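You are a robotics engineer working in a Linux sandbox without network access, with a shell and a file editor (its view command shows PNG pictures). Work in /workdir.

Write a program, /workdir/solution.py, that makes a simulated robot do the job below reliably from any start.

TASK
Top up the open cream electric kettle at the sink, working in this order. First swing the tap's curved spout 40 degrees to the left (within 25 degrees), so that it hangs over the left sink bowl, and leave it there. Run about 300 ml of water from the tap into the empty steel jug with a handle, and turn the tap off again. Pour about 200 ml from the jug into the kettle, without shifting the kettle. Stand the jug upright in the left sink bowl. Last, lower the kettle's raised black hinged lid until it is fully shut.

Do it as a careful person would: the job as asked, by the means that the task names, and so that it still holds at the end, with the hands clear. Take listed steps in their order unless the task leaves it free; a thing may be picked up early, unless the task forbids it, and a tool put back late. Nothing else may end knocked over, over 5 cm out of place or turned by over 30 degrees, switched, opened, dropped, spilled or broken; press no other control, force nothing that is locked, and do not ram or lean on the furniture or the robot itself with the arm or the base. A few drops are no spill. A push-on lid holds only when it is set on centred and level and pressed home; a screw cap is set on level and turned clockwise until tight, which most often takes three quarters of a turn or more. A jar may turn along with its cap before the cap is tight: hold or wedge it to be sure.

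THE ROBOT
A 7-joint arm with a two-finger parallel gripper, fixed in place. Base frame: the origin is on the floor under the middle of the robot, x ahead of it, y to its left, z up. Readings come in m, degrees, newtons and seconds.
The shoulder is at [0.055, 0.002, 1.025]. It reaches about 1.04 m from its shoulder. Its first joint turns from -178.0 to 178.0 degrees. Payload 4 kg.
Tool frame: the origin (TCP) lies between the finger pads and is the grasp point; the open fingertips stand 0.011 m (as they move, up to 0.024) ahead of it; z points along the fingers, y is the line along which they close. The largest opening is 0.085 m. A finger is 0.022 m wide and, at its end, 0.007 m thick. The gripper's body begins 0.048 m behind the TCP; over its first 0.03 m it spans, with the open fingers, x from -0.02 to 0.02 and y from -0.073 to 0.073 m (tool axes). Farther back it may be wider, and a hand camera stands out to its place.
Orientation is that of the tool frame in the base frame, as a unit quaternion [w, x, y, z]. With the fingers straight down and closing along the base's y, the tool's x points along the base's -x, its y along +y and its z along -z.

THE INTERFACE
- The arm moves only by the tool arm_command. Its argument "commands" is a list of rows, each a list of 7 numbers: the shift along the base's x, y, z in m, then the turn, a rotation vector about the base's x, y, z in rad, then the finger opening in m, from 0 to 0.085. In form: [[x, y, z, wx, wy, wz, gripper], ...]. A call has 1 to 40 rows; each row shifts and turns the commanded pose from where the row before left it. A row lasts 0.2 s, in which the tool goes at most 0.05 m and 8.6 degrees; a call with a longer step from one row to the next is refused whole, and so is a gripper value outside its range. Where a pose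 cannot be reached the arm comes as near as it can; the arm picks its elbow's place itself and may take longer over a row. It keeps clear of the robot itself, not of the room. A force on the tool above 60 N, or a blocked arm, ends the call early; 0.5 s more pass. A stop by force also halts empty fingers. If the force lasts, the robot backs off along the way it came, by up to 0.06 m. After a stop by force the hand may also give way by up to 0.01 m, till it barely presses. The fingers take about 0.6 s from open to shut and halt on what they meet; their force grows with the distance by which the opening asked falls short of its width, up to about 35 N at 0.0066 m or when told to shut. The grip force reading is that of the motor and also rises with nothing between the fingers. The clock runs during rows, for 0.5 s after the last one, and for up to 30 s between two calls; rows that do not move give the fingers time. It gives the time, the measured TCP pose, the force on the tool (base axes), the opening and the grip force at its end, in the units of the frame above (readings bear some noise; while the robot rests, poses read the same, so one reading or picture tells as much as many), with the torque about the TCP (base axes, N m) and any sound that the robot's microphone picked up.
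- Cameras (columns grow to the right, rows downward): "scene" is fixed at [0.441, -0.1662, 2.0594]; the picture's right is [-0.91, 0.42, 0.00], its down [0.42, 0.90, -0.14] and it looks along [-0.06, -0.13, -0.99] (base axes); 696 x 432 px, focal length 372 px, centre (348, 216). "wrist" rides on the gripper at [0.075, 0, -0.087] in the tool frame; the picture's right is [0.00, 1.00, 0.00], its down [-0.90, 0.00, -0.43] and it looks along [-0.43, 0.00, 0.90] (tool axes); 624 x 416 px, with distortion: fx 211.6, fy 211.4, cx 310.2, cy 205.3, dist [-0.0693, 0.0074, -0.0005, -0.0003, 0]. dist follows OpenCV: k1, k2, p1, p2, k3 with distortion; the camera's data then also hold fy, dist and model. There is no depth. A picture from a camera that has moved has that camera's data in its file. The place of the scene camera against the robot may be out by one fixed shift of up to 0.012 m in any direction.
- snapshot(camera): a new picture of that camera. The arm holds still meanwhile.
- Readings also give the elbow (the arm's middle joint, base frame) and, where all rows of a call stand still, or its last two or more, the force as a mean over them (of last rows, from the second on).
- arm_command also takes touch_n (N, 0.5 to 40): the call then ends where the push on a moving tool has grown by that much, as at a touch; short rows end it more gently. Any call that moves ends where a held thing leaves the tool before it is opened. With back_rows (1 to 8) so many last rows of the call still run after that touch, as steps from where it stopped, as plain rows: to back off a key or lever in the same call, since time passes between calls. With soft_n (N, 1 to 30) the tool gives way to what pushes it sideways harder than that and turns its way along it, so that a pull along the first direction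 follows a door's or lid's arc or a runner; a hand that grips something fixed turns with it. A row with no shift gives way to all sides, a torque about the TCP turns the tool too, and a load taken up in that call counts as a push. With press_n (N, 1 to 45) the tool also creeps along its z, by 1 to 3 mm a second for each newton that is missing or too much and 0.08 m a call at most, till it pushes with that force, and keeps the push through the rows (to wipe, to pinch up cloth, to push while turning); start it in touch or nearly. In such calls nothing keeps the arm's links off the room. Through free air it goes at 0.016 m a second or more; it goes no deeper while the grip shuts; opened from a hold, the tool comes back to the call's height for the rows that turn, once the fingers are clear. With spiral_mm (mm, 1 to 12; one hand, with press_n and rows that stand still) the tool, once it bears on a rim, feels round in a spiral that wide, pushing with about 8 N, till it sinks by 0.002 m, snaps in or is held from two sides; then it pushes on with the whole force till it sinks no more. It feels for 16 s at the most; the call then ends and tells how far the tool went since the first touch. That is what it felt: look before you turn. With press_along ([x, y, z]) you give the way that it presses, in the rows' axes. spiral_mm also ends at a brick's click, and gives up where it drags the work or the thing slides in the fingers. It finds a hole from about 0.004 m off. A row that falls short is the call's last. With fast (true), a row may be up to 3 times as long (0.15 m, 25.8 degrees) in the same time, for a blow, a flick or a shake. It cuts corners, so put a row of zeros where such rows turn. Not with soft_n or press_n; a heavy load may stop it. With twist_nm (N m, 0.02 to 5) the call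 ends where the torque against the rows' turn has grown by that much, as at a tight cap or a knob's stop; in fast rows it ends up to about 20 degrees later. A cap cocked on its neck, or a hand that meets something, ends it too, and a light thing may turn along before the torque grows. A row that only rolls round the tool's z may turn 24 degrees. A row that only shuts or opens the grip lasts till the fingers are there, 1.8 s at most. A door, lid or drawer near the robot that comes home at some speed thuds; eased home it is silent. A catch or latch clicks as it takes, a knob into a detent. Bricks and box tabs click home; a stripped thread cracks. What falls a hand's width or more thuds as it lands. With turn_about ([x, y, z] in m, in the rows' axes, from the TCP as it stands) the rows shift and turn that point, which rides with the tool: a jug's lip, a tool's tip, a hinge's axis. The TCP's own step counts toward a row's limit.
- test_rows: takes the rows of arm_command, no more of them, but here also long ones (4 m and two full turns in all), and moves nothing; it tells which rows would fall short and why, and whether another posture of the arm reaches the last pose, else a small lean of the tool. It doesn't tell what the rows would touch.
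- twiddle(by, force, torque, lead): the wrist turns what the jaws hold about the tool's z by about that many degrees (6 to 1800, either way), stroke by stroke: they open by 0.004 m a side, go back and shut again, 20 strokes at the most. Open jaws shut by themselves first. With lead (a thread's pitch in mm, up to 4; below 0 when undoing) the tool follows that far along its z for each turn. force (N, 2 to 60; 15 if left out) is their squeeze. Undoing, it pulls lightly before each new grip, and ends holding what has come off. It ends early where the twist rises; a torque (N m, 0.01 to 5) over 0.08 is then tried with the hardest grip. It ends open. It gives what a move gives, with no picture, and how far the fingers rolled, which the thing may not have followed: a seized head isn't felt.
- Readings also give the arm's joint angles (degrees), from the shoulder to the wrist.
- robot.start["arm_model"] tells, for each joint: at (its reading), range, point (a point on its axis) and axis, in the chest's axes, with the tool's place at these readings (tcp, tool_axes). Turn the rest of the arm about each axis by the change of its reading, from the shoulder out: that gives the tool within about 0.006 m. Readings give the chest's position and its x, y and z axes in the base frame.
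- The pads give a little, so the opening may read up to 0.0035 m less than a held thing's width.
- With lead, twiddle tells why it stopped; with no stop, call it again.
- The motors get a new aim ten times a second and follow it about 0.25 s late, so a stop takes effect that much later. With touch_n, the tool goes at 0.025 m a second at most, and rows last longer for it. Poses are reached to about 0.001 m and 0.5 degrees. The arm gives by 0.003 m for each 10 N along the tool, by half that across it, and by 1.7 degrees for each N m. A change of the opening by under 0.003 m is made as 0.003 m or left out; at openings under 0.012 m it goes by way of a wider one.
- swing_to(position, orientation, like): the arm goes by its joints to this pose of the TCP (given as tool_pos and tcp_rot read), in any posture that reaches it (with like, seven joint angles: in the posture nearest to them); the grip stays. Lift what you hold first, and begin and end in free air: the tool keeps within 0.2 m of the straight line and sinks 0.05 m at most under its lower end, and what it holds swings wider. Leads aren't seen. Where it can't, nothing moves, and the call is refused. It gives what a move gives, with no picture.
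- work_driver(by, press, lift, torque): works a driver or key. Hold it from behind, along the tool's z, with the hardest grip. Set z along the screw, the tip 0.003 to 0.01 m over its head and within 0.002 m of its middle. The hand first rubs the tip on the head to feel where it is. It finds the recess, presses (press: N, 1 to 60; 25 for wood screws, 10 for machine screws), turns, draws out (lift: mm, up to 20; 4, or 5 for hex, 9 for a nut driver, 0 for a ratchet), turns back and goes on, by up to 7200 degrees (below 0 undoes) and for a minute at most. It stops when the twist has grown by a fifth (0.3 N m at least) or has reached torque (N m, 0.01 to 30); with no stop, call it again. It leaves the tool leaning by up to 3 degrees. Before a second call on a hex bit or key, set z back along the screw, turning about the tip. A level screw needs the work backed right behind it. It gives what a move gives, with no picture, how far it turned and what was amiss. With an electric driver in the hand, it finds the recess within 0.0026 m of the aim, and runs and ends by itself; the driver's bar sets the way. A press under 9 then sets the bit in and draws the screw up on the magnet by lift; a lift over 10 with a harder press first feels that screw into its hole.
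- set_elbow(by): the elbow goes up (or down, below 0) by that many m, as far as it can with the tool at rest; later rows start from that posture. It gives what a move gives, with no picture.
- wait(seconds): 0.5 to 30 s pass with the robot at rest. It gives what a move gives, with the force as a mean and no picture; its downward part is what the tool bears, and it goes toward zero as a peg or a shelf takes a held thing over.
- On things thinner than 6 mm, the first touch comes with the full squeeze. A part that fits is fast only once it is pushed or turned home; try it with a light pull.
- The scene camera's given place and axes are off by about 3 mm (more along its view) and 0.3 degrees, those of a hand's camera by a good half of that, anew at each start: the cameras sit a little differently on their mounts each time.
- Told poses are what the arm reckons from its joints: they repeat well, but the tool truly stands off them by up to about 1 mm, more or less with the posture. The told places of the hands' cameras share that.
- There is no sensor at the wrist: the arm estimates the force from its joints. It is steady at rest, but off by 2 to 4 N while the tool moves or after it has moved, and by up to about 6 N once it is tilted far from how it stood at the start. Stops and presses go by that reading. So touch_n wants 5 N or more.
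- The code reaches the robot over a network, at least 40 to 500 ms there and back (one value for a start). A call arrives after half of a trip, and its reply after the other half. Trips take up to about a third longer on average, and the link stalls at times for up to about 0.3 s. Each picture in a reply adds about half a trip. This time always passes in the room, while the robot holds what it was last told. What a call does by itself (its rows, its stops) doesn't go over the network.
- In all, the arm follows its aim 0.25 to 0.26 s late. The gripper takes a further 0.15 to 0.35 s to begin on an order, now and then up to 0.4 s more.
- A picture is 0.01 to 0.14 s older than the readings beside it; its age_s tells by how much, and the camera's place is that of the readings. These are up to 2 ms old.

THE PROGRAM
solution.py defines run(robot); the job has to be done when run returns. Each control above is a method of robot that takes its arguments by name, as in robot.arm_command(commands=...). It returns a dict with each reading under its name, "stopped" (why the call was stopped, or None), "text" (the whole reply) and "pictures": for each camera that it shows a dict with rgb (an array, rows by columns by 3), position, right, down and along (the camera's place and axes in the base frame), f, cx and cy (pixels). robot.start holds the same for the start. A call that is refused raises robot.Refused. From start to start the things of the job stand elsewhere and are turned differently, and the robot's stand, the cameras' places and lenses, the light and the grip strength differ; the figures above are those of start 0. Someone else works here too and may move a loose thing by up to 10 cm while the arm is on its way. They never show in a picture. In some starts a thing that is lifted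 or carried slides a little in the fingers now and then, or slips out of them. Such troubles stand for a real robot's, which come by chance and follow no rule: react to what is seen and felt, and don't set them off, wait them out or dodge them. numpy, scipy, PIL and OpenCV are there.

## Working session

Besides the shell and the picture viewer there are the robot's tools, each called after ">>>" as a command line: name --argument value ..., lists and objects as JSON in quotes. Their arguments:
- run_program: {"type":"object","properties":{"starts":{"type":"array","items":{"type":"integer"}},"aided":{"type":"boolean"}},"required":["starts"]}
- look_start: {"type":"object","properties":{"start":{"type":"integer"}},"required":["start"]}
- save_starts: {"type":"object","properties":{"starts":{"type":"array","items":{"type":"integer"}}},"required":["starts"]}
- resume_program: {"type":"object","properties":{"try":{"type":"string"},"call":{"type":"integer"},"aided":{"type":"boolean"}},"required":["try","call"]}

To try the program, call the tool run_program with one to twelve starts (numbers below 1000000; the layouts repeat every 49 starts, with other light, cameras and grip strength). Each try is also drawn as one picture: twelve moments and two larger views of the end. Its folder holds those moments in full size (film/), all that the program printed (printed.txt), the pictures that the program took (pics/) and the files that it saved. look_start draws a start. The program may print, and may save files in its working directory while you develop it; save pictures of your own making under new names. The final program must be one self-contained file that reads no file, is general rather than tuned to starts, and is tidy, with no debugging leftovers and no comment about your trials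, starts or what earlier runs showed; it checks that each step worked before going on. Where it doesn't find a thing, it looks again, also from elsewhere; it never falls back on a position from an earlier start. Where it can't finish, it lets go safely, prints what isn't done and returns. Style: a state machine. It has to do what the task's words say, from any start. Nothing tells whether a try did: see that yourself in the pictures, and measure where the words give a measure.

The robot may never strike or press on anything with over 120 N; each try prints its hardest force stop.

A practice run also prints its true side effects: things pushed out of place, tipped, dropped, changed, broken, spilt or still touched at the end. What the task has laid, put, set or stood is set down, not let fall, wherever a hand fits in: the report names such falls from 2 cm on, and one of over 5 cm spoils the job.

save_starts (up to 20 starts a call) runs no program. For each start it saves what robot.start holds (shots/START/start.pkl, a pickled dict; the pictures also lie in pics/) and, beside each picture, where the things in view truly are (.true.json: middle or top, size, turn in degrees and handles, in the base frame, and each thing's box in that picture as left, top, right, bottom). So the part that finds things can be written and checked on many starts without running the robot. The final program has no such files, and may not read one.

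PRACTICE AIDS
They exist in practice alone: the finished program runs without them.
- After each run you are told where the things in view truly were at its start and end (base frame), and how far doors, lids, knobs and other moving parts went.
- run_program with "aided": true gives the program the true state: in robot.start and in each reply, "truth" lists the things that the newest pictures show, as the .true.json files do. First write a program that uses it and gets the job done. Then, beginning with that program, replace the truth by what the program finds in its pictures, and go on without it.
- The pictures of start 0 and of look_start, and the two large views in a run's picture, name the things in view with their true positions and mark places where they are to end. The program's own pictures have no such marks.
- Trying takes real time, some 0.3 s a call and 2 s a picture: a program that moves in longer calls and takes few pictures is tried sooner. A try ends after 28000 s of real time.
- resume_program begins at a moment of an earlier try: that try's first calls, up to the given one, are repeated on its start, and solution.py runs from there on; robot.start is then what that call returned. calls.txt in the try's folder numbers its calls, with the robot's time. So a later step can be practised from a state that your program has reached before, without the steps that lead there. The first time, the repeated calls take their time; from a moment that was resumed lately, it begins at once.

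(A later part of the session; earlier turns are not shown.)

```bash
cd /workdir; cat src/a_head.py; cat src/d_ways.py
```

```text
"""Top up the kettle at the sink.

A state machine swings the spout over the left bowl, stands the jug under it, runs the
water in doses that are checked by the level in the jug, pours into the kettle, stands
the jug in the left bowl and shuts the lid. Things are found by fitting their outlines
to the pictures, and every move is rehearsed on a model of the arm and the sink.

Units are m, rad, N, s and ml. The sink's frame has its origin on the floor under the
spout's pivot, x toward the wall and y to the left. Poses are 4 x 4 matrices.
"""
import collections
import contextlib
import enum
import itertools

import cv2
import numpy as np
from scipy import ndimage, optimize
from scipy.spatial.transform import Rotation

DEG = np.pi / 180
X, Y, Z = np.eye(3)

# The job.
SPOUT_SWING = 40 * DEG
FILL_ML = 300.0
POUR_ML = 200.0

# The sink and the tap, in the sink's frame.
DECK_Z, BOWL_Z, RACK_Z = 0.893, 0.645, 0.910
LEFT_BOWL, RIGHT_BOWL = np.array([-0.227, 0.2123]), np.array([-0.232, -0.2253])  # middles
BOWL_HALF, BOWL_CORNER, BOWL_EDGE_Z = np.array([0.2548, 0.1974]), 0.088, 0.889
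SPOUT_AT_REST = 174.3 * DEG
ARCH_R, ARCH_Z = 0.111, 1.159
STREAM_SLANT = 0.02  # the spray head throws the water this far to the spout's left
LEVER_PIVOT = np.array([-0.033, -0.010, 0.959])
LEVER_AXIS = np.array([0.9435, 0.3313, 0.0])
LEVER_SHUT = 40 * DEG  # from the vertical
LEVER_SLACK = 2 * DEG  # no water comes up to this opening
LEVER_OPEN = 16 * DEG
TAP_FLOW = 38.0  # a first guess for that opening, in ml a second

# The jug's frame: origin in the middle of its rim, x toward its handle.
JUG_R, JUG_HEIGHT = 0.0572, 0.100
JUG_DEPTH, JUG_FLOOR_R, JUG_FLARE = 0.0955, 0.0525, 0.022  # its inside widens upward

# The kettle's frame: origin in the middle of its rim, x toward its hinge.
KETTLE_Z, KETTLE_R = 0.841, 0.057
HINGE = np.array([0.062, 0.0, 0.003])
LID_OPEN = 82 * DEG
LID_MIDDLE, LID_LENGTH = 0.055, 0.100

# The hand.
WIDE, ASTRIDE, SHUT = 0.085, 0.04, 0.0
CAMERA_PLACE = np.array([0.075, 0.0, -0.087])
CAMERA_PITCH = 25.5 * DEG


class Setback(Exception):
    """A step did not work out."""


class NoWay(Setback):
    """A move was not begun, because no clear way was found for it."""

    def __init__(self, goal):
        super().__init__("found no clear way to " + goal)


# ---------------------------------------------------------------- geometry

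def vec(x, y, z):
    return np.stack(np.broadcast_arrays(x, y, z), -1).astype(float)


def heading(angle):
    return vec(np.cos(angle), np.sin(angle), 0.0)


def bearing(v):
    return np.arctan2(v[..., 1], v[..., 0])


def wrap(angle):
    return (angle + np.pi) % (2 * np.pi) - np.pi


def norm(v):
    return np.linalg.norm(v, axis=-1)


def shift(p):
    p = np.asarray(p, float)
    pose = np.zeros(p.shape[:-1] + (4, 4)) + np.eye(4)
    pose[..., :3, 3] = p
    return pose


def spin(rotvec):
    rotvec = np.array(rotvec, float)
    pose = shift(np.zeros_like(rotvec))
    matrices = Rotation.from_rotvec(rotvec.reshape(-1, 3)).as_matrix()
    pose[..., :3, :3] = matrices.reshape(rotvec.shape + (3,))
    return pose


def turn(axis, angle):
    return spin(np.asarray(angle)[..., None] * axis)


def planar(x, y, z, yaw):
    return shift(vec(x, y, z)) @ turn(Z, yaw)


def place(pose):
    return pose[..., :3, 3]


def yaw_of(pose):
    return bearing(pose[..., :3, 0])


def tilt_of(pose):
    return np.arccos(np.clip(pose[..., 2, 2], -1, 1))


def inverse(pose):
    return np.linalg.inv(pose)


def carry(pose, points):
    """Points (m, 3) of a frame, seen from outside of it: (..., m, 3)."""
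    return points @ np.swapaxes(pose[..., :3, :3], -1, -2) + pose[..., None, :3, 3]


def difference(a, b):
    """The shift and the rotation vector that take pose a to pose b."""
    rotation = b[..., :3, :3] @ np.swapaxes(a[..., :3, :3], -1, -2)
    rotvec = Rotation.from_matrix(rotation.reshape(-1, 3, 3)).as_rotvec()
    return place(b) - place(a), rotvec.reshape(rotation.shape[:-1])


def blend(a, b, shares):
    """Poses on the way from a to b: (len(shares), ..., 4, 4)."""
    step, rotvec = difference(a, b)
    shares = np.reshape(shares, (-1,) + (1,) * step.ndim)
    poses = spin(shares * rotvec) @ a
    poses[..., :3, 3] = place(a) + shares * step
    return poses


def raised(pose, height):
    return shift(vec(0.0, 0.0, height)) @ pose


def backed(pose, distance):
    return pose @ shift(vec(0.0, 0.0, -distance))


def leaning(point, azimuth, lean):
    """The hand over a point, its fingers swung up by lean toward the azimuth."""
    return shift(point) @ turn(Z, azimuth) @ turn(Y, -lean) @ turn(X, np.pi)


def combinations(*choices):
    return np.array(list(itertools.product(*choices)), float).T


def ring(radius, z=0.0, count=48):
    return radius * heading(np.arange(count) * 2 * np.pi / count) + z * Z


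# ---------------------------------------------------------------- the things' shapes

def spout_frame(swing, arc):
    """A frame in the spout's tube: x along it toward the tap, z toward the arch's middle."""
    middle = turn(Z, SPOUT_AT_REST - swing) @ shift([ARCH_R, 0.0, ARCH_Z])
    return middle @ turn(Y, -np.pi / 2 - arc) @ shift(-ARCH_R * Z)


def stream_foot(swing):
    azimuth = SPOUT_AT_REST - swing
    return 2 * ARCH_R * heading(azimuth) + STREAM_SLANT * heading(azimuth - np.pi / 2)


def lever_frame(opening):
    """A frame at the lever's pivot: x along its rod, z along its axis."""
    upright = shift(LEVER_PIVOT)
    upright[:3, :3] = np.transpose([Z, np.cross(LEVER_AXIS, Z), LEVER_AXIS])
    return upright @ turn(Z, LEVER_SHUT + opening)


def lid_frame(opening):
    """A frame at the kettle's hinge: x along the lid, z out of its top."""
    return shift(HINGE) @ turn(Z, np.pi) @ turn(Y, -opening)


def bowl_depth(points, bowl):
    """How far points lie inside a bowl's outline."""
    beyond = np.abs(points[..., :2] - bowl) - BOWL_HALF + BOWL_CORNER
    return BOWL_CORNER - norm(np.maximum(beyond, 0)) - np.minimum(beyond.max(-1), 0)


def jug_volume(tilt, level):
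    """The ml in the jug; the level is the water's height over its floor, along its axis."""
    heights = (np.arange(400) + 0.5) / 400 * JUG_DEPTH
    radii = JUG_FLOOR_R + JUG_FLARE * heights
    shore = np.clip((level - heights) / np.tan(tilt + 1e-6) / radii, -1, 1)
    return 1e6 * JUG_DEPTH * np.mean(radii ** 2 * (np.arccos(-shore) + shore * np.sqrt(1 - shore ** 2)))


def jug_level(tilt, volume):
    return optimize.brentq(lambda level: jug_volume(tilt, level) - max(volume, 0.1), -1, 1)


def brim_volume(tilt):
    """The most that the jug holds at a tilt."""
    return jug_volume(tilt, JUG_DEPTH - (JUG_FLOOR_R + JUG_FLARE * JUG_DEPTH) * np.tan(tilt))


def brim_tilt(volume):
    return optimize.brentq(lambda tilt: brim_volume(tilt) - np.clip(volume, 1, 800), 0.0, 90 * DEG - 1e-4)


# ---------------------------------------------------------------- ways of doing the steps

CARRY_Z = 1.11  # the jug's rim, when its foot clears the rack and the lid even if it slides
STANDING_Z = BOWL_Z + JUG_HEIGHT  # its rim, when it stands in a bowl
GATE = np.array([-0.30, 0.18])  # where the jug passes in and out of the left bowl
JUG_SPOTS = [(-0.25, 0.21), (-0.24, 0.17), (-0.22, 0.21), (-0.22, 0.25), (-0.19, 0.21),
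             (-0.20, 0.18), (-0.175, 0.17)]  # for the jug at the end, the best first
PINCH_R, PINCH_DEPTH = 0.053, 0.021
LEANS_FULL, LEANS_EMPTY = (8, 15, 17, 20), (15, 18, 22, 26, 30, 36, 44)
OVER_RIM, TRIAL_LIFT = 0.07, 0.03


def outward(arm, point):
    return bearing(point - arm.kinematics.shoulder)


def plan_view(arm, target, azimuth, distance, slant, high):
    """A pose from which the hand's camera sees a target, so high above its picture's middle."""
    aside, flatter, farther = combinations(np.arange(-60, 61, 15) * DEG,
                                           np.array([0, -8, 8, 16]) * DEG, [0, -0.2, 0.3])
    azimuth, angle = azimuth + aside, slant + flatter
    back = np.cos(angle)[:, None] * Z - np.sin(angle)[:, None] * heading(azimuth)
    eye = target + distance * (1 + farther[:, None]) * back
    poses = leaning(eye, azimuth, angle + CAMERA_PITCH - high) @ shift(-CAMERA_PLACE)
    trial = Rehearsal(arm, 1.5 * np.abs(aside) + 8 * np.abs(flatter) + 6 * np.abs(farther), poses)
    way, posture = trial.follow([poses], arm.gap, margin=0.012).best("a place to look from")
    return posture, poses[way]


def plan_swing(arm):
    """The posture to begin in, and the hand's poses along the spout's swing."""
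    room = arm.room
    arc, pitch = combinations(np.array([15, 30, 45, 60]) * DEG, np.array([-15, 0, 15]) * DEG)
    before = room.swing
    swings = np.linspace(before, SPOUT_SWING, 9)
    grips = [backed(room.sink @ spout_frame(swing, arc) @ turn(Y, pitch), 0.003) for swing in swings]
    trial = Rehearsal(arm, np.abs(pitch) + np.abs(arc - 30 * DEG), backed(grips[0], 0.08))
    for room.swing, grip in zip([*swings, swings[-1]], [*grips, backed(grips[-1], 0.08)]):
        trial.follow([grip], 0.06, touching=("spout",))
    room.swing = before
    way, posture = trial.best("swing the spout")
    return posture, [grip[way] for grip in grips]


def lever_grip(room, pitch, opening):
    return backed(room.sink @ lever_frame(opening) @ shift(0.075 * X) @ turn(Y, -pitch), 0.008)


def plan_lever(arm):
    """The posture to begin in, and the hand's pitch against the lever's axis."""
    pitch = np.array([15, 25, 35, 45, 55]) * DEG
    first, opened, shut = (lever_grip(arm.room, pitch, opening)
                           for opening in (arm.room.lever, LEVER_OPEN, 0.0))
    trial = Rehearsal(arm, 2 * np.abs(pitch - 30 * DEG), backed(first, 0.09))
    trial.follow([first], 0.03, touching=("lever",), margin=0.002)
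    trial.follow([opened, shut], 0.01, touching=("lever",), margin=0.002)
    way, posture = trial.best("the tap's lever")
    return posture, pitch[way]


def lever_stroke(seconds):
    """The lever's openings, row by row, that run as much water as so many seconds fully open."""
    ramp = list(LEVER_OPEN * np.array([0.25, 0.5, 0.75]))
    ramp_rows = 2 * sum(opening - LEVER_SLACK for opening in ramp) / (LEVER_OPEN - LEVER_SLACK)
    hold = int(np.clip(round(seconds / 0.2 - ramp_rows), 1, 31))
    return ramp + [LEVER_OPEN] * hold + ramp[::-1] + [0.0, -3 * DEG, -3 * DEG], 0.2 * (ramp_rows + hold)


def pinch(jug, azimuth, side, lean):
    """The hand with a finger on each face of the jug's wall, to its left or right."""
    spot = np.asarray(side)[..., None] * PINCH_R * heading(azimuth + np.pi / 2) - PINCH_DEPTH * Z
    return leaning(place(jug) + spot, azimuth, lean)


def pinch_choices(arm, leans):
    """Azimuth, side, lean and cost of the pinches that keep off the jug's handle.

    The more the fingers lean, the less of the curved wall they bear on, and the worse they hold.
    """
    jug = arm.room.jug
    aside, side, lean = combinations(np.arange(-84, 85, 12) * DEG, [-1, 1], np.array(leans) * DEG)
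    azimuth = outward(arm, place(jug)) + aside
    from_handle = np.abs(wrap(azimuth + side * np.pi / 2 - yaw_of(jug)))
    cost = 0.3 * (np.abs(aside) + from_handle + arm.random.random(len(lean))) + (lean / (10 * DEG)) ** 2
    return [values[from_handle > 55 * DEG] for values in (azimuth, side, lean, cost)]


def rehearse_pinch(arm, cost, pinches):
    trial = Rehearsal(arm, cost, raised(pinches, OVER_RIM))
    return trial.follow([pinches], ASTRIDE, touching=("jug",))


def upright(room, spot, z, yaw):
    """The jug's pose over a spot in the sink's frame; its yaw is in the base frame."""
    spot = np.asarray(spot)
    return shift(place(room.sink @ shift(vec(spot[..., 0], spot[..., 1], z)))) @ turn(Z, yaw)


def way_down(room, jug, spot, yaw):
    """The jug's poses from where it hangs to just over a spot on the left bowl's floor."""
    landing = [upright(room, spot, STANDING_Z + height, yaw) for height in (0.04, 0.015)]
    if np.min(place(jug)[..., 2]) < DECK_Z:
        return landing
    return way_up(room, yaw)[::-1] + landing


def lifted(room, jug):
    """The jug upright, just off a bowl's floor, or else over the rack and away from the things on it."""
    x, y, z = place(inverse(room.sink) @ jug)
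    if z < DECK_Z:
        return upright(room, [x, y], STANDING_Z + 0.04, yaw_of(jug))
    return upright(room, [min(x, -0.25), min(y, 0.66)], CARRY_Z, yaw_of(jug))


def plan_fetch(arm, spot):
    """The posture to begin in, and a pinch with which the jug can be stood on the spot."""
    room = arm.room
    azimuth, side, lean, cost = (np.repeat(values, 5) for values in pinch_choices(arm, LEANS_EMPTY))
    aside = np.resize(np.array([-30, -15, 0, 15, 30]) * DEG, len(cost))
    yaw = yaw_of(room.jug) + yaw_of(room.sink) + aside - azimuth
    pinches = pinch(room.jug, azimuth, side, lean)
    grip = inverse(pinches) @ room.jug
    start = lifted(room, room.jug)
    trial = rehearse_pinch(arm, cost + 0.3 * np.abs(aside), pinches)
    trial.follow([start @ inverse(grip)], SHUT, touching=("jug",))
    trial.follow([jug @ inverse(grip) for jug in way_down(room, start, spot, yaw)], SHUT, grip)
    way, posture = trial.best("fetch the jug")
    return posture, pinches[way]


def plan_set_down(arm, spots):
    """The hand's route for standing the held jug on one of the spots, best on the first."""
    room, grip = arm.room, arm.grip
    choice, aside = combinations(range(len(spots)), np.arange(-100, 101, 5) * DEG)
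    yaw = yaw_of(room.sink) + aside - bearing(inverse(grip)[:3, 0])
    jugs = way_down(room, arm.aim @ grip, np.array(spots)[choice.astype(int)], yaw)
    route = [jug @ inverse(grip) for jug in jugs]
    trial = Rehearsal(arm, 0.3 * choice + 0.3 * np.abs(aside)).follow(route, SHUT, grip, margin=0.004)
    trial.follow([raised(route[-1], -0.015), raised(route[-1], 0.05)], ASTRIDE, touching=("jug",),
                 margin=0.002)
    way, _ = trial.best("set the jug down")
    return [pose[way] for pose in route]


class Pours:
    """Random ways to pour into the kettle, each with one of the grips given.

    A way's numbers are the lip's angle from the fingers, the azimuth of the pour, the lip's
    least height over the kettle, how steeply it comes down to that, its shift away from the
    lid, and how much higher the jug comes in.
    """

    FIRST_TILT, LAST_TILT = 40 * DEG, 78 * DEG
    LOW = np.array([70 * DEG, -2 * np.pi, 0.01, 0.04, 0.0, 0.0])
    HIGH = np.array([290 * DEG, 2 * np.pi, 0.11, 0.11, 0.012, 0.06])
    SCATTER = np.array([15 * DEG, 15 * DEG, 0.02, 0.02, 0.004, 0.02])

    def __init__(self, arm, grips, cost, like=None, count=12000, kept=200):
        self.room = room = arm.room
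        self.choice = arm.random.integers(len(grips), size=count)
        self.grip = grips[self.choice]
        self.numbers = arm.random.uniform(self.LOW, self.HIGH, (count, 6))
        if like is not None:
            scatter = arm.random.uniform(0, 1, (count // 4, 1)) * self.SCATTER
            self.numbers[::4] = np.clip(arm.random.normal(like, scatter), self.LOW, self.HIGH)
        self.cost = cost[self.choice] + self.numbers[:, 2:5] @ [60, 35, 60]
        self.keep(np.abs(wrap(self.around)) > 50 * DEG)
        self.keep(np.abs(wrap(self.numbers[:, 1] - yaw_of(room.kettle))) < 115 * DEG)
        for hand in (self.hand(self.FIRST_TILT), self.hand(self.LAST_TILT), self.hover()):
            span = norm(arm.kinematics.wrist_reach(hand))
            self.cost = self.cost + np.where(span < 0.725, (np.maximum(span - 0.67, 0) / 0.06) ** 2, np.inf)
        self.keep(np.isfinite(self.cost))
        for tilt in (self.LAST_TILT, self.FIRST_TILT, 60 * DEG):
            clear = room.hand_clearance(self.hand(tilt), SHUT, self.grip)
            self.cost = self.cost + (np.maximum(0.02 - clear, 0) / 0.015) ** 2
            self.keep(clear > 0.008)
        self.keep(np.argsort(self.cost + arm.random.exponential(4, len(self.cost)))[:kept])

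    def keep(self, which):
        for name in ("choice", "grip", "numbers", "cost"):
            setattr(self, name, getattr(self, name)[which])

    @property
    def around(self):
        """The lip's angle from the jug's handle."""
        return bearing(place(inverse(self.grip))) + self.numbers[..., 0]

    def hand(self, tilt, higher=0.0):
        """The lip comes down as the jug's belly rises off the kettle's rim."""
        _, azimuth, height, steepness, off_lid, _ = self.numbers.T
        over = shift(vec(-off_lid, 0.0, height + higher + steepness / np.tan(tilt)))
        lip = place(self.room.kettle @ over) - 0.014 * heading(azimuth)
        jug = shift(lip) @ turn(Z, azimuth) @ turn(Y, tilt) @ shift(-JUG_R * X) @ turn(Z, -self.around)
        return jug @ inverse(self.grip)

    def hover(self):
        return self.hand(32 * DEG, self.numbers[..., 5])

    def way_there(self, jug):
        """The hand's route from a jug that hangs over the left bowl to the hover."""
        yaw = yaw_of(jug)
        halfway = yaw + wrap(self.numbers[..., 1] - self.around - yaw) / 2
        return [upright(self.room, [-0.34, -0.05], CARRY_Z, halfway) @ inverse(self.grip), self.hover()]

    def rehearse(self, trial, jug):
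        tilts = [self.hand(tilt) for tilt in np.linspace(self.FIRST_TILT, self.LAST_TILT, 4)]
        return trial.follow(self.way_there(jug) + tilts, SHUT, self.grip, margin=0.006)


def pour_stroke(last):
    """The jug's tilts, row by row, for a pour that goes as far as the last tilt."""
    span = last - Pours.FIRST_TILT
    forth = np.linspace(Pours.FIRST_TILT, last, int(span / (2 * DEG)) + 2)
    back = np.linspace(last, Pours.FIRST_TILT, int(span / (5 * DEG)) + 2)
    return [*forth[1:], *[last] * 4, *back[1:]]


def way_up(room, yaw):
    """The jug's poses from the left bowl's floor to over its rim."""
    return [upright(room, GATE + [0.03, 0], 0.87, yaw), upright(room, GATE, CARRY_Z, yaw)]


def plan_take(arm):
    """The posture to begin in, a pinch with which the jug can be poured from and brought back,
    and the numbers of that pour."""
    room, jug = arm.room, arm.room.jug
    azimuth, side, lean, cost = pinch_choices(arm, LEANS_FULL)
    pinches = pinch(jug, azimuth, side, lean)
    grips = inverse(pinches) @ jug
    jugs = [lifted(room, jug), upright(room, JUG_SPOTS[-2], STANDING_Z + 0.015, yaw_of(jug)),
            *way_up(room, yaw_of(jug))]
    lift = rehearse_pinch(arm, cost, pinches)
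    lift.follow([pose @ inverse(grips) for pose in jugs], SHUT, grips, margin=0.006).best("the jug")
    like, best = None, None
    for _ in range(4):
        pours = Pours(arm, grips[lift.ways], lift.cost, like)
        start = lift.q[pours.choice], lift.tool[pours.choice]
        trial = pours.rehearse(Rehearsal(arm, pours.cost, start=start), jug)
        if len(trial.ways) and (best is None or trial.cost.min() < best[0]):
            way, _ = trial.best("pour into the kettle")
            like, best = pours.numbers[way], (trial.cost.min(), pours.choice[way])
    if best is None:
        raise NoWay("pour into the kettle")
    return lift.first[best[1]], pinches[lift.ways[best[1]]], like


def plan_pour(arm, like):
    """The best way to pour with the jug as it is held."""
    pours = Pours(arm, arm.grip[None], np.zeros(1), like)
    trial = pours.rehearse(Rehearsal(arm, pours.cost), arm.jug)
    way, _ = trial.best("pour into the kettle")
    pours.keep(way)
    return pours


def plan_lookout(arm, pour, count=2000, kept=80):
    """A pose on the way to the pour from which the hand's camera sees the kettle past the jug."""
    room, jug = arm.room, arm.jug
    halfway = pour.way_there(jug)[0] @ arm.grip
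    change = arm.random.uniform(-1, 1, (count, 3)) * [0.2, 0.2, 60 * DEG]
    change[0] = 0
    poses = shift(vec(*change[:, :2].T, 0.0)) @ halfway @ turn(Z, change[:, 2]) @ inverse(arm.grip)
    rays = carry(inverse(poses) @ room.kettle, ring(0.08, 0.0, 12)) - CAMERA_PLACE
    balls = np.vstack([hand_balls(0.008)[0], jug_balls(arm.grip)])
    toward = balls[:, :3] - CAMERA_PLACE
    hidden = rays @ toward.T > norm(rays)[..., None] * np.sqrt(norm(toward) ** 2 - balls[:, 3] ** 2)
    up, aside, ahead = np.moveaxis(carry(turn(Y, CAMERA_PITCH), rays), -1, 0)
    hidden = hidden.any(-1) | (np.abs(up) > 0.85 * ahead) | (np.abs(aside) > 1.2 * ahead)
    offset = norm((place(poses @ shift(CAMERA_PLACE)) - place(room.kettle))[:, :2])
    cost = 15 * hidden.mean(-1) + 10 * offset + norm(change * [5, 5, 1])
    tried = np.append(np.argsort(cost + arm.random.exponential(1, count))[:kept], 0)
    trial = Rehearsal(arm, cost[tried]).follow([poses[tried]], SHUT, arm.grip, margin=0.006)
    way, _ = pour.rehearse(trial, jug).best("the kettle")
    debug('lookout hidden', hidden.mean(-1)[tried[way]], offset[tried[way]])
    return poses[tried[way]]


def plan_lid(arm, count=600):
    """The posture to begin in, and the route on which the shut fingertips stroke the lid down."""
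    room, draw = arm.room, arm.random.uniform
    aside, lean = draw(-100, 100, count) * DEG, draw(0, 50, count) * DEG
    early, roll = draw(10, 45, count) * DEG, draw(-90, 90, count) * DEG
    around = draw(50, 90, count) * DEG * arm.random.choice([-1, 1], count)
    spot = shift(0.036 * heading(around) + [LID_MIDDLE + 0.003, 0, 0.02])
    azimuth = outward(arm, place(room.kettle)) + aside

    def fingertips_at(opening):
        tips = place(room.kettle @ lid_frame(opening) @ spot)
        return backed(leaning(tips, azimuth, lean), 0.012) @ turn(Z, roll)
    shares = np.linspace(1, 0, 11)
    route = [fingertips_at(share * (room.lid + early) + (1 - share) * 8 * DEG) for share in shares]
    entry = raised(route[0], 0.07)
    trial = Rehearsal(arm, 0.3 * np.abs(aside) + 2 * lean + early, entry).follow(route[:1], SHUT)
    before = room.lid
    for share, pose in zip(shares[1:], route[1:]):
        room.lid = share * before
        trial.follow([pose], SHUT, touching=("lid",), margin=0.004)
    room.lid = before
    way, posture = trial.best("the kettle's lid")
    return posture, [entry[way]] + [pose[way] for pose in route]
```

```bash
cd /workdir; cat src/c_plan.py
```

```text
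# ---------------------------------------------------------------- the arm and the room

IN_THE_OPEN, OPEN_Z = 0.04, 1.05  # the clearance and the height from which the hand may swing


def hand_balls(gap):
    """Balls (x, y, z, radius) that cover the fingers, and the rest of the hand."""
    half = gap / 2
    fingers = [(0, side * y, z, radius) for side in (-1, 1) for y, z, radius in [
        (half + 0.003, 0.012, 0.012), (half + 0.005, -0.008, 0.013),
        (half + 0.015, -0.032, 0.018), (0.4 * half + 0.036, -0.055, 0.019),
        (0.047, -0.080, 0.021)]] + [(0, 0, -0.075, 0.027)]
    rest = [(0, 0, z, 0.042) for z in (-0.115, -0.15, -0.185, -0.22, -0.26)] + [
        (0.083, 0, -0.103, 0.024), (0.05, 0, -0.12, 0.018),
        (0.058, 0.027, -0.16, 0.03), (0.058, -0.027, -0.16, 0.03)]
    return np.array(fingers), np.array(rest)


def jug_balls(jug):
    """Balls (x, y, z, radius) that cover the jug."""
    return np.column_stack([carry(jug, vec(0.0, 0.0, [0.0, -0.05, -0.095])), [0.062, 0.06, 0.058]])


JUG_HANDLE = np.array([[0.070, 0, -0.012], [0.084, 0, -0.022], [0.090, 0, -0.05], [0.090, 0, -0.08]])
JUG_POINTS = np.vstack([ring(0.055, z, 14) for z in (0, -0.033, -0.066, -0.097)] + [JUG_HANDLE])


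class Kinematics:
    """The arm's joints; all methods take any number of postures at once."""

    def __init__(self, start):
        model = start["arm_model"]
        chest = shift(start["chest position"])
        chest[:3, :3] = np.transpose(start["chest axes"])
        self.at = np.radians(model["at"])
        self.low, self.high = np.radians(model["range"]).T
        self.points = carry(chest, np.array(model["point"]))
        axes = np.array(model["axis"]) @ chest[:3, :3].T
        self.axes = axes / norm(axes)[:, None]
        tool = shift(model["tcp"])
        tool[:3, :3] = Rotation.from_matrix(np.transpose(model["tool_axes"])).as_matrix()
        self.tool = chest @ tool
        self.shoulder = self.points[1]
        self.upper_arm = norm(self.points[3] - self.points[1])
        self.forearm = norm(self.points[5] - self.points[3])
        self.hand = norm(place(self.tool) - self.points[5])

    def forward(self, q):
        """The tool's pose, and a point and the direction of each joint's axis."""
        moves = shift(self.points) @ turn(self.axes, q - self.at) @ shift(-self.points)
        chain = np.stack(list(itertools.accumulate(np.moveaxis(moves, -3, 0), np.matmul)), -3)
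        points = (chain[..., :3, :3] @ self.points[..., None])[..., 0] + place(chain)
        axes = (chain[..., :3, :3] @ self.axes[..., None])[..., 0]
        return chain[..., -1, :, :] @ self.tool, points, axes

    def approach(self, q, goal, rounds=3):
        """The posture that the arm's least joint motion leads to, and the error left."""
        for _ in range(rounds):
            tool, points, axes = self.forward(q)
            step, rotvec = difference(tool, goal)
            error = np.concatenate([step, 0.3 * rotvec], -1)
            rates = np.concatenate(
                [np.cross(axes, place(tool)[..., None, :] - points), 0.3 * axes], -1)
            normal = np.swapaxes(rates, -1, -2) @ rates + 1e-4 * np.eye(6)
            q = q + np.clip((rates @ np.linalg.solve(normal, error[..., None]))[..., 0], -0.4, 0.4)
        return q, norm(error)

    def wrist_reach(self, goal):
        return place(backed(goal, self.hand)) - self.shoulder

    def elbow_up(self, goal, flip):
        """The posture with the elbow on top and the wrist bent one way or the other."""
        reach = self.wrist_reach(goal)
        a, b = self.upper_arm, self.forearm
        span = np.clip(norm(reach), a - b + 1e-3, a + b - 1e-3)
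        q = np.zeros(reach.shape[:-1] + (7,))
        q[..., 0] = bearing(reach)
        q[..., 1] = (np.arccos(reach[..., 2] / norm(reach))
                     - np.arccos((a * a + span ** 2 - b * b) / (2 * a * span)))
        q[..., 3] = np.arccos((span ** 2 - a * a - b * b) / (2 * a * b))
        bend = inverse(self.forward(q)[0]) @ goal
        sign = np.where(flip, -1.0, 1.0)
        q[..., 4] = -np.arctan2(-sign * bend[..., 1, 2], -sign * bend[..., 0, 2])
        q[..., 5] = sign * tilt_of(bend)
        q[..., 6] = -np.arctan2(-sign * bend[..., 2, 1], sign * bend[..., 2, 0])
        return self.approach(q, goal, 6)[0]

    def slack(self, q):
        """How far the joints are from their limits, and the elbow from being all but straight."""
        return np.minimum(np.minimum(q - self.low, self.high - q).min(-1), np.abs(q[..., 3]) - 8 * DEG)

    def link_balls(self, q):
        """The tool's pose, and balls that cover the arm up to the wrist."""
        tool, points, _ = self.forward(q)
        shoulder, elbow, wrist = (points[..., [joint], :] for joint in (1, 3, 5))
        centres = np.concatenate([
            shoulder + np.linspace(0.3, 1, 5)[:, None] * (elbow - shoulder),
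            elbow + np.linspace(0.2, 1, 5)[:, None] * (wrist - elbow)], -2)
        return tool, centres, np.array([0.06] * 4 + [0.068] + [0.055] * 4 + [0.06])


def rod(a, b, radius):
    a, b = np.array(a, float), np.array(b, float)

    def distance(p):
        share = np.clip((p - a) @ (b - a) / ((b - a) @ (b - a)), 0, 1)
        return norm(p - a - share[:, None] * (b - a)) - radius
    return np.minimum(a, b) - radius, np.maximum(a, b) + radius, distance


def block(low, high, rounding=0.0):
    """A box whose upright edges are rounded; with full rounding, a drum."""
    low, high = np.array(low, float), np.array(high, float)

    def distance(p):
        beyond = np.abs(p - (low + high) / 2) - (high - low) / 2
        flat = beyond[:, :2] + rounding
        side = norm(np.maximum(flat, 0)) + np.minimum(flat.max(-1), 0) - rounding
        both = np.stack([side, beyond[:, 2]], -1)
        return norm(np.maximum(both, 0)) + np.minimum(both.max(-1), 0)
    return low, high, distance


def drum(top, radius, height):
    return block(top - [radius, radius, height], top + [radius, radius, 0], radius)


def counter():
    low, high, solid = block([-0.555, -0.5, 0], [0.15, 0.93, DECK_Z + 0.012])

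    def distance(p):
        inside = np.maximum(bowl_depth(p, LEFT_BOWL), bowl_depth(p, RIGHT_BOWL)) - 0.012
        hollow = np.minimum(np.hypot(inside, np.maximum(p[:, 2] - high[2], 0)),
                            p[:, 2] - BOWL_Z)
        return np.where(inside > 0, hollow, solid(p))
    return low, high, distance


class Room:
    """What is known of the room. The poses are in the base frame."""

    def __init__(self):
        self.sink = None
        self.swing = 0.0
        self.lever = 0.0
        self.jug = None
        self.kettle = None
        self.lid = LID_OPEN

    def spout_line(self):
        arch = place(spout_frame(self.swing, np.linspace(0, np.pi, 9)))
        return np.vstack([arch[0] - 0.11 * Z, arch, [0.0, 0.0, 1.0]])

    def obstacles(self):
        """Name: (frame, shapes in that frame)."""
        line = self.spout_line()
        lever = carry(lever_frame(self.lever), np.array([[0, 0, 0], [0.09, 0, 0]]))
        things = {
            "mast": (np.eye(4), [rod([-0.05, 0.17, 0.75], [-0.05, 0.17, 1.6], 0.03),
                                 rod([-0.05, 0.17, 1.6], [-0.05, 0.17, 1.7], 0.1),
                                 rod([0.06, 0, 0.75], [0.06, 0, 0.93], 0.05)]),
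            "furniture": (self.sink, [
                counter(), block([0.13, -0.6, 0], [0.5, 1.5, 2.5]),
                block([-1.5, -1.2, 0], [0.5, -0.75, 2.5])]),
            "rack": (self.sink, [
                block([-0.40, 0.34, 0.89], [0.06, 0.92, 0.953]),
                block([-0.11, 0.57, 0.9], [0.06, 0.85, 1.04], 0.07),
                block([-0.08, 0.29, 0.9], [0.13, 0.65, 1.19], 0.06),
                block([0.0, 0.2, 1.1], [0.13, 0.55, 1.29])]),
            "tap": (self.sink, [
                rod([0, 0, 0.89], [0, 0, 0.99], 0.025), rod(line[0], line[0] + 0.02 * Z, 0.026),
                block([0.025, -0.195, 0.89], [0.085, -0.092, 1.147], 0.02)]),
            "spout": (self.sink, [rod(a, b, 0.014) for a, b in zip(line, line[1:])]),
            "lever": (self.sink, [rod(*lever, 0.006), rod(lever[0], [0, 0, 0.959], 0.022)])}
        if self.jug is not None:
            things["jug"] = (self.jug, [drum(np.zeros(3), JUG_R + 0.002, JUG_HEIGHT),
                                        rod(JUG_HANDLE[0], JUG_HANDLE[3], 0.016)])
        if self.kettle is not None:
            things["kettle"] = (self.kettle, [
                drum(0.002 * Z, 0.06, 0.1), drum(-0.05 * Z, 0.07, 0.15),
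                rod([-0.04, 0, -0.01], [-0.068, 0, -0.01], 0.013),
                rod([0.07, 0, -0.01], [0.125, 0, -0.03], 0.022),
                rod([0.125, 0, -0.03], [0.12, 0, -0.16], 0.022)])
            things["lid"] = (self.kettle @ lid_frame(self.lid), [
                block([-0.004, -0.06, -0.008], [LID_LENGTH + 0.002, 0.06, 0.012], 0.03),
                rod([0.075, 0, 0.01], [0.075, 0, 0.024], 0.014)])
        return things

    def clearance(self, centres, radii, ignored=()):
        """The least gap between balls (..., m) and the room, counted up to 0.05 m."""
        points = centres.reshape(-1, 3)
        least = np.full(len(points), 0.12)
        for name, (frame, shapes) in self.obstacles().items():
            if name in ignored:
                continue
            local = carry(inverse(frame), points)
            low = np.min([shape[0] for shape in shapes], 0) - 0.12
            high = np.max([shape[1] for shape in shapes], 0) + 0.12
            near = np.flatnonzero(((local > low) & (local < high)).all(-1))
            local = local[near]
            least[near] = np.min([least[near]] + [shape[2](local) for shape in shapes], 0)
        return np.minimum((least.reshape(centres.shape[:-1]) - radii).min(-1), 0.05)

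    def hand_clearance(self, tool, gap, grip=None, touching=()):
        """grip is the held jug's pose in the tool frame; the fingers may meet what is named."""
        fingers, rest = hand_balls(gap)
        gone = () if grip is None else ("jug",)
        least = np.minimum(
            self.clearance(carry(tool, fingers[:, :3]), fingers[:, 3], gone + touching),
            self.clearance(carry(tool, rest[:, :3]), rest[:, 3], gone))
        if grip is not None:
            least = np.minimum(least, self.clearance(carry(tool @ grip, JUG_POINTS), 0.004, gone))
        return least


class Rehearsal:
    """Many ways of doing a step, played through at once; those that fail drop out."""

    def __init__(self, arm, cost, entry=None, start=None):
        """They begin in fresh postures at the entry poses, or else at a start (posture and pose),
        or else as the arm stands."""
        self.kinematics, self.room = arm.kinematics, arm.room
        self.count = len(cost)
        if entry is None:
            posture, pose = start or (arm.joints, arm.aim)
            self.ways = np.arange(self.count)
            self.q, self.tool = np.broadcast_to(posture, (self.count, 7)), self.own(pose)
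        else:
            self.ways = np.tile(np.arange(self.count), 2)
            self.tool = self.own(entry)
            self.q = self.kinematics.elbow_up(self.tool, np.repeat([False, True], self.count))
        self.first = self.q
        self.cost = cost[self.ways]
        if entry is not None:
            self.cost = (self.cost + 0.1 * norm(self.q - arm.joints)
                         - arm.variety * arm.random.gumbel(size=len(self.ways)))
            self.keep(self.kinematics.slack(self.q) > 4 * DEG)

    def own(self, poses):
        return np.broadcast_to(poses, (self.count, 4, 4))[self.ways]

    def keep(self, good):
        self.ways, self.q, self.first, self.tool, self.cost = (
            values[good] for values in (self.ways, self.q, self.first, self.tool, self.cost))

    def follow(self, route, gap, grip=None, touching=(), margin=0.008):
        """Play straight moves through the route's poses."""
        for goal in route:
            if not len(self.ways):
                break
            goal = self.own(goal)
            step, rotvec = difference(self.tool, goal)
            count = int(max(norm(step).max() / 0.03, norm(rotvec).max() / (8 * DEG))) + 1
            postures, errors = [self.q], []
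            for pose in blend(self.tool, goal, np.arange(1, count + 1) / count):
                q, error = self.kinematics.approach(postures[-1], pose)
                postures.append(q)
                errors.append(error)
            travel = np.abs(np.diff(postures, axis=0)).max(-1)
            postures = np.array(postures[1:])
            tool, centres, radii = self.kinematics.link_balls(postures)
            held = None if grip is None else self.own(grip)
            clear = np.minimum(
                self.room.clearance(centres, radii, () if grip is None else ("jug",)),
                self.room.hand_clearance(tool, gap, held, touching)).min(0)
            slack = self.kinematics.slack(postures).min(0)
            self.q, self.tool = postures[-1], goal
            self.cost = (self.cost + 0.15 * travel.sum(0) + (np.maximum(0.03 - clear, 0) / 0.02) ** 2
                         + (np.maximum(15 * DEG - slack, 0) / (12 * DEG)) ** 2)
            self.keep((np.max(errors, 0) < 0.002) & (clear > margin) & (slack > 3 * DEG)
                      & (travel.max(0) < 0.45))
        return self

    def best(self, purpose):
        """The number of the best way, and the posture that it begins in."""
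        if not len(self.ways):
            raise NoWay(purpose)
        winner = np.argmin(self.cost)
        return self.ways[winner], self.first[winner]


class Arm:
    """Moves the robot and keeps its latest readings."""

    def __init__(self, robot, room):
        self.robot, self.room = robot, room
        self.kinematics = Kinematics(robot.start)
        self.reading = robot.start
        self.aim = self.tool
        self.gap = WIDE
        self.grip = None  # the held jug's pose in the tool frame
        self.sounds = ""
        self.random = np.random.default_rng(0)
        self.variety = 0.0  # how readily a way other than the best one is chosen

    @property
    def joints(self):
        return np.radians(self.reading["joint angles"])

    @property
    def tool(self):
        pose = shift(self.reading["tool_pos"])
        pose[:3, :3] = Rotation.from_quat(np.roll(self.reading["tcp_rot"], -1)).as_matrix()
        return pose

    @property
    def width(self):
        return self.reading["finger_gap"]

    @property
    def pinching(self):
        return self.gap == SHUT and 0.002 < self.width < 0.017

    @property
    def jug(self):
        """The held jug's pose."""
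        return self.aim @ self.grip

    @property
    def holding_jug(self):
        return self.grip is not None and self.pinching

    def balls(self):
        """Balls (x, y, z, radius) that cover the arm and the hand as they stand."""
        _, centres, radii = self.kinematics.link_balls(self.joints)
        hand = np.vstack(hand_balls(self.width))
        return np.column_stack([np.vstack([centres, carry(self.tool, hand[:, :3])]),
                                np.concatenate([radii, hand[:, 3]])])

    def run_rows(self, poses, **options):
        """One row to each pose. Tells whether the rows were stopped early."""
        for first in range(0, len(poses), 40):
            part = np.array([self.aim, *poses[first:first + 40]])
            rows = np.column_stack([*difference(part[:-1], part[1:]),
                                    np.full(len(part) - 1, self.gap)])
            self.reading = self.robot.arm_command(commands=rows.tolist(), **options)
            self.aim = part[-1]
            self.sounds += str(self.reading.get("heard", ""))
            if self.reading["stopped"] or norm(place(self.tool) - place(self.aim)) > 0.012:
                self.aim = self.tool
                return True
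        return False

    def rows_through(self, route, speed, spin_rate):
        """Rows along straight lines through the route, easing in and out."""
        corners = np.array([self.aim, *route])
        step, rotvec = difference(corners[:-1], corners[1:])
        lengths = np.maximum(norm(step) / speed, norm(rotvec) / spin_rate) / 0.2 + 1e-6
        marks = np.concatenate([[0], np.cumsum(lengths)])
        count = int(marks[-1]) + 3
        pace = np.minimum(np.minimum(np.arange(count), np.arange(count)[::-1]) + 1, 3)
        poses = []
        for mark in np.cumsum(pace) / pace.sum() * marks[-1]:
            leg = min(np.searchsorted(marks, mark) - 1, len(lengths) - 1)
            share = (mark - marks[leg]) / lengths[leg]
            poses.append(blend(corners[leg], corners[leg + 1], [share])[0])
        return poses

    def move(self, *route, speed=0.2, spin_rate=35 * DEG):
        if route and self.run_rows(self.rows_through(route, speed, spin_rate)):
            raise Setback(f"a move fell short ({self.reading['stopped']})")

    def feel(self, *route, force, speed=0.025):
        """Move slowly until something is touched. Tells whether it was."""
        return self.run_rows(self.rows_through(route, speed, 20 * DEG), touch_n=force)

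    def set_gap(self, gap):
        if gap != self.gap:
            self.gap = gap
            self.run_rows([self.aim] * 3)

    def pause(self, seconds):
        self.reading = self.robot.wait(seconds=seconds)

    def posture_clearance(self, postures):
        tool, centres, radii = self.kinematics.link_balls(postures)
        clear = np.minimum(self.room.clearance(centres, radii),
                           self.room.hand_clearance(tool, self.gap))
        folded = norm(place(tool) - self.kinematics.shoulder) < 0.25
        return np.where(folded, -1.0, clear)

    def joint_line_is_clear(self, a, b):
        """Only next to its ends may a line be as tight as they are."""
        steps = np.arange(int(np.abs(b - a).max() / (2 * DEG)) + 2)
        clear = self.posture_clearance(np.linspace(a, b, len(steps)))
        need = np.minimum(clear[0] + 0.0015 * steps, clear[-1] + 0.0015 * steps[::-1]) - 0.003
        return bool((clear >= np.minimum(need, 0.03)).all())

    def free_postures(self, a, b, scatter, count=4000):
        """Postures in the open around the line from a to b, the nearest first."""
        shares, spread, rise = self.random.uniform(0, 1, (3, count, 1))
        shares = shares + spread * self.random.normal(0, 0.4, (count, 7))
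        lift = np.array([0, -0.6, 0, -0.6, 0, 0, 0])
        stops = (a + shares * (b - a)
                 + scatter * spread * (rise * lift + self.random.normal(0, 0.25, (count, 7))))
        free = (self.kinematics.slack(stops) > 5 * DEG) & (self.posture_clearance(stops) > IN_THE_OPEN)
        return stops[free][np.argsort((norm(stops - a) + norm(stops - b))[free])]

    def joint_route(self, goal, detour):
        """Corners of a clear path in joint space, by way of one or two free postures if need be.

        A detour passes over that share of the free postures that lie nearest to the straight line.
        """
        start, clear = self.joints, self.joint_line_is_clear
        if not detour and clear(start, goal):
            return [goal]
        firsts, lasts = [], []
        for scatter in (1.0, 2.0):
            stops = self.free_postures(start, goal, scatter)
            for stop in stops[int(detour * len(stops))::8]:
                reached, leads_on = clear(start, stop), clear(stop, goal)
                if reached and leads_on:
                    return [stop, goal]
                firsts += [stop] * reached
                lasts += [stop] * leads_on
            pairs = sorted(itertools.product(firsts, lasts), key=lambda pair: norm(pair[0] - pair[1]))
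            for first, last in pairs[:100]:
                if clear(first, last):
                    return [first, last, goal]
        raise NoWay("get across")

    def swing_pieces(self, a, b):
        """Cut a line in joint space into pieces along which the tool goes nearly straight."""
        track = place(self.kinematics.forward(np.linspace(a, b, 11))[0])
        bulge = norm(track - np.linspace(track[0], track[-1], 11)).max()
        sag = min(track[0, 2], track[-1, 2]) - track[:, 2].min()
        if bulge < 0.1 and sag < 0.025:
            return [b]
        return self.swing_pieces(a, (a + b) / 2) + self.swing_pieces((a + b) / 2, b)

    def swing(self, posture, pose, detour):
        corners = [self.joints] + self.joint_route(posture, detour)
        stops = [q for a, b in zip(corners, corners[1:]) for q in self.swing_pieces(a, b)]
        goals = [self.kinematics.forward(q)[0] for q in stops[:-1]] + [pose]
        for q, goal in zip(stops, goals):
            quaternion = np.roll(Rotation.from_matrix(goal[:3, :3]).as_quat(), 1)
            self.reading = self.robot.swing_to(position=place(goal).tolist(),
                                               orientation=quaternion.tolist(),
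                                               like=np.degrees(q).tolist())
            self.aim = goal
            if self.reading["stopped"] or norm(place(self.tool) - place(goal)) > 0.01:
                self.aim = self.tool
                raise Setback(f"a swing fell short ({self.reading['stopped']})")

    def way_out(self, posture, pose, count=300):
        """A route of the empty hand from a pose into the open, and the posture that it ends in."""
        if self.posture_clearance(posture) > IN_THE_OPEN and place(pose)[2] > OPEN_Z:
            return [pose], posture
        first, second = self.random.normal(0, 0.06, (2, count, 3))
        second = first + second
        second[:, 2] = np.maximum(OPEN_Z - place(pose)[2], 0) + np.abs(second[:, 2])
        route = [shift(first) @ pose, shift(second) @ pose]
        trial = Rehearsal(self, 3 * (norm(first) + norm(second - first)), start=(posture, pose))
        margin = min(self.posture_clearance(posture) - 0.002, 0.01)
        trial.follow(route, self.gap, margin=margin)
        trial.keep(self.posture_clearance(trial.q) > IN_THE_OPEN)
        trial.first = trial.q
        way, outside = trial.follow([route[0], pose], self.gap, margin=margin).best("the open")
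        return [pose] + [corner[way] for corner in route], outside

    def cross(self, posture, pose, detour):
        """Climb out into the open, swing across and go in again; each as far as it is needed."""
        if detour or not self.joint_line_is_clear(self.joints, posture):
            self.move(*self.way_out(self.joints, self.aim)[0][1:])
        route = [pose]
        if detour or not self.joint_line_is_clear(self.joints, posture):
            route, posture = self.way_out(posture, pose)
        self.swing(posture, route.pop(), detour)
        Rehearsal(self, np.zeros(1)).follow(route[::-1], self.gap, margin=0.004).best("go in")
        self.move(*route[::-1])

    def transfer(self, posture, pose):
        """Take the empty hand to a pose in the given posture."""
        for detour in (0.0, 0.0, 0.2):
            with contextlib.suppress(NoWay, self.robot.Refused):
                return self.cross(posture, pose, detour)
        return self.cross(posture, pose, 0.5)
```

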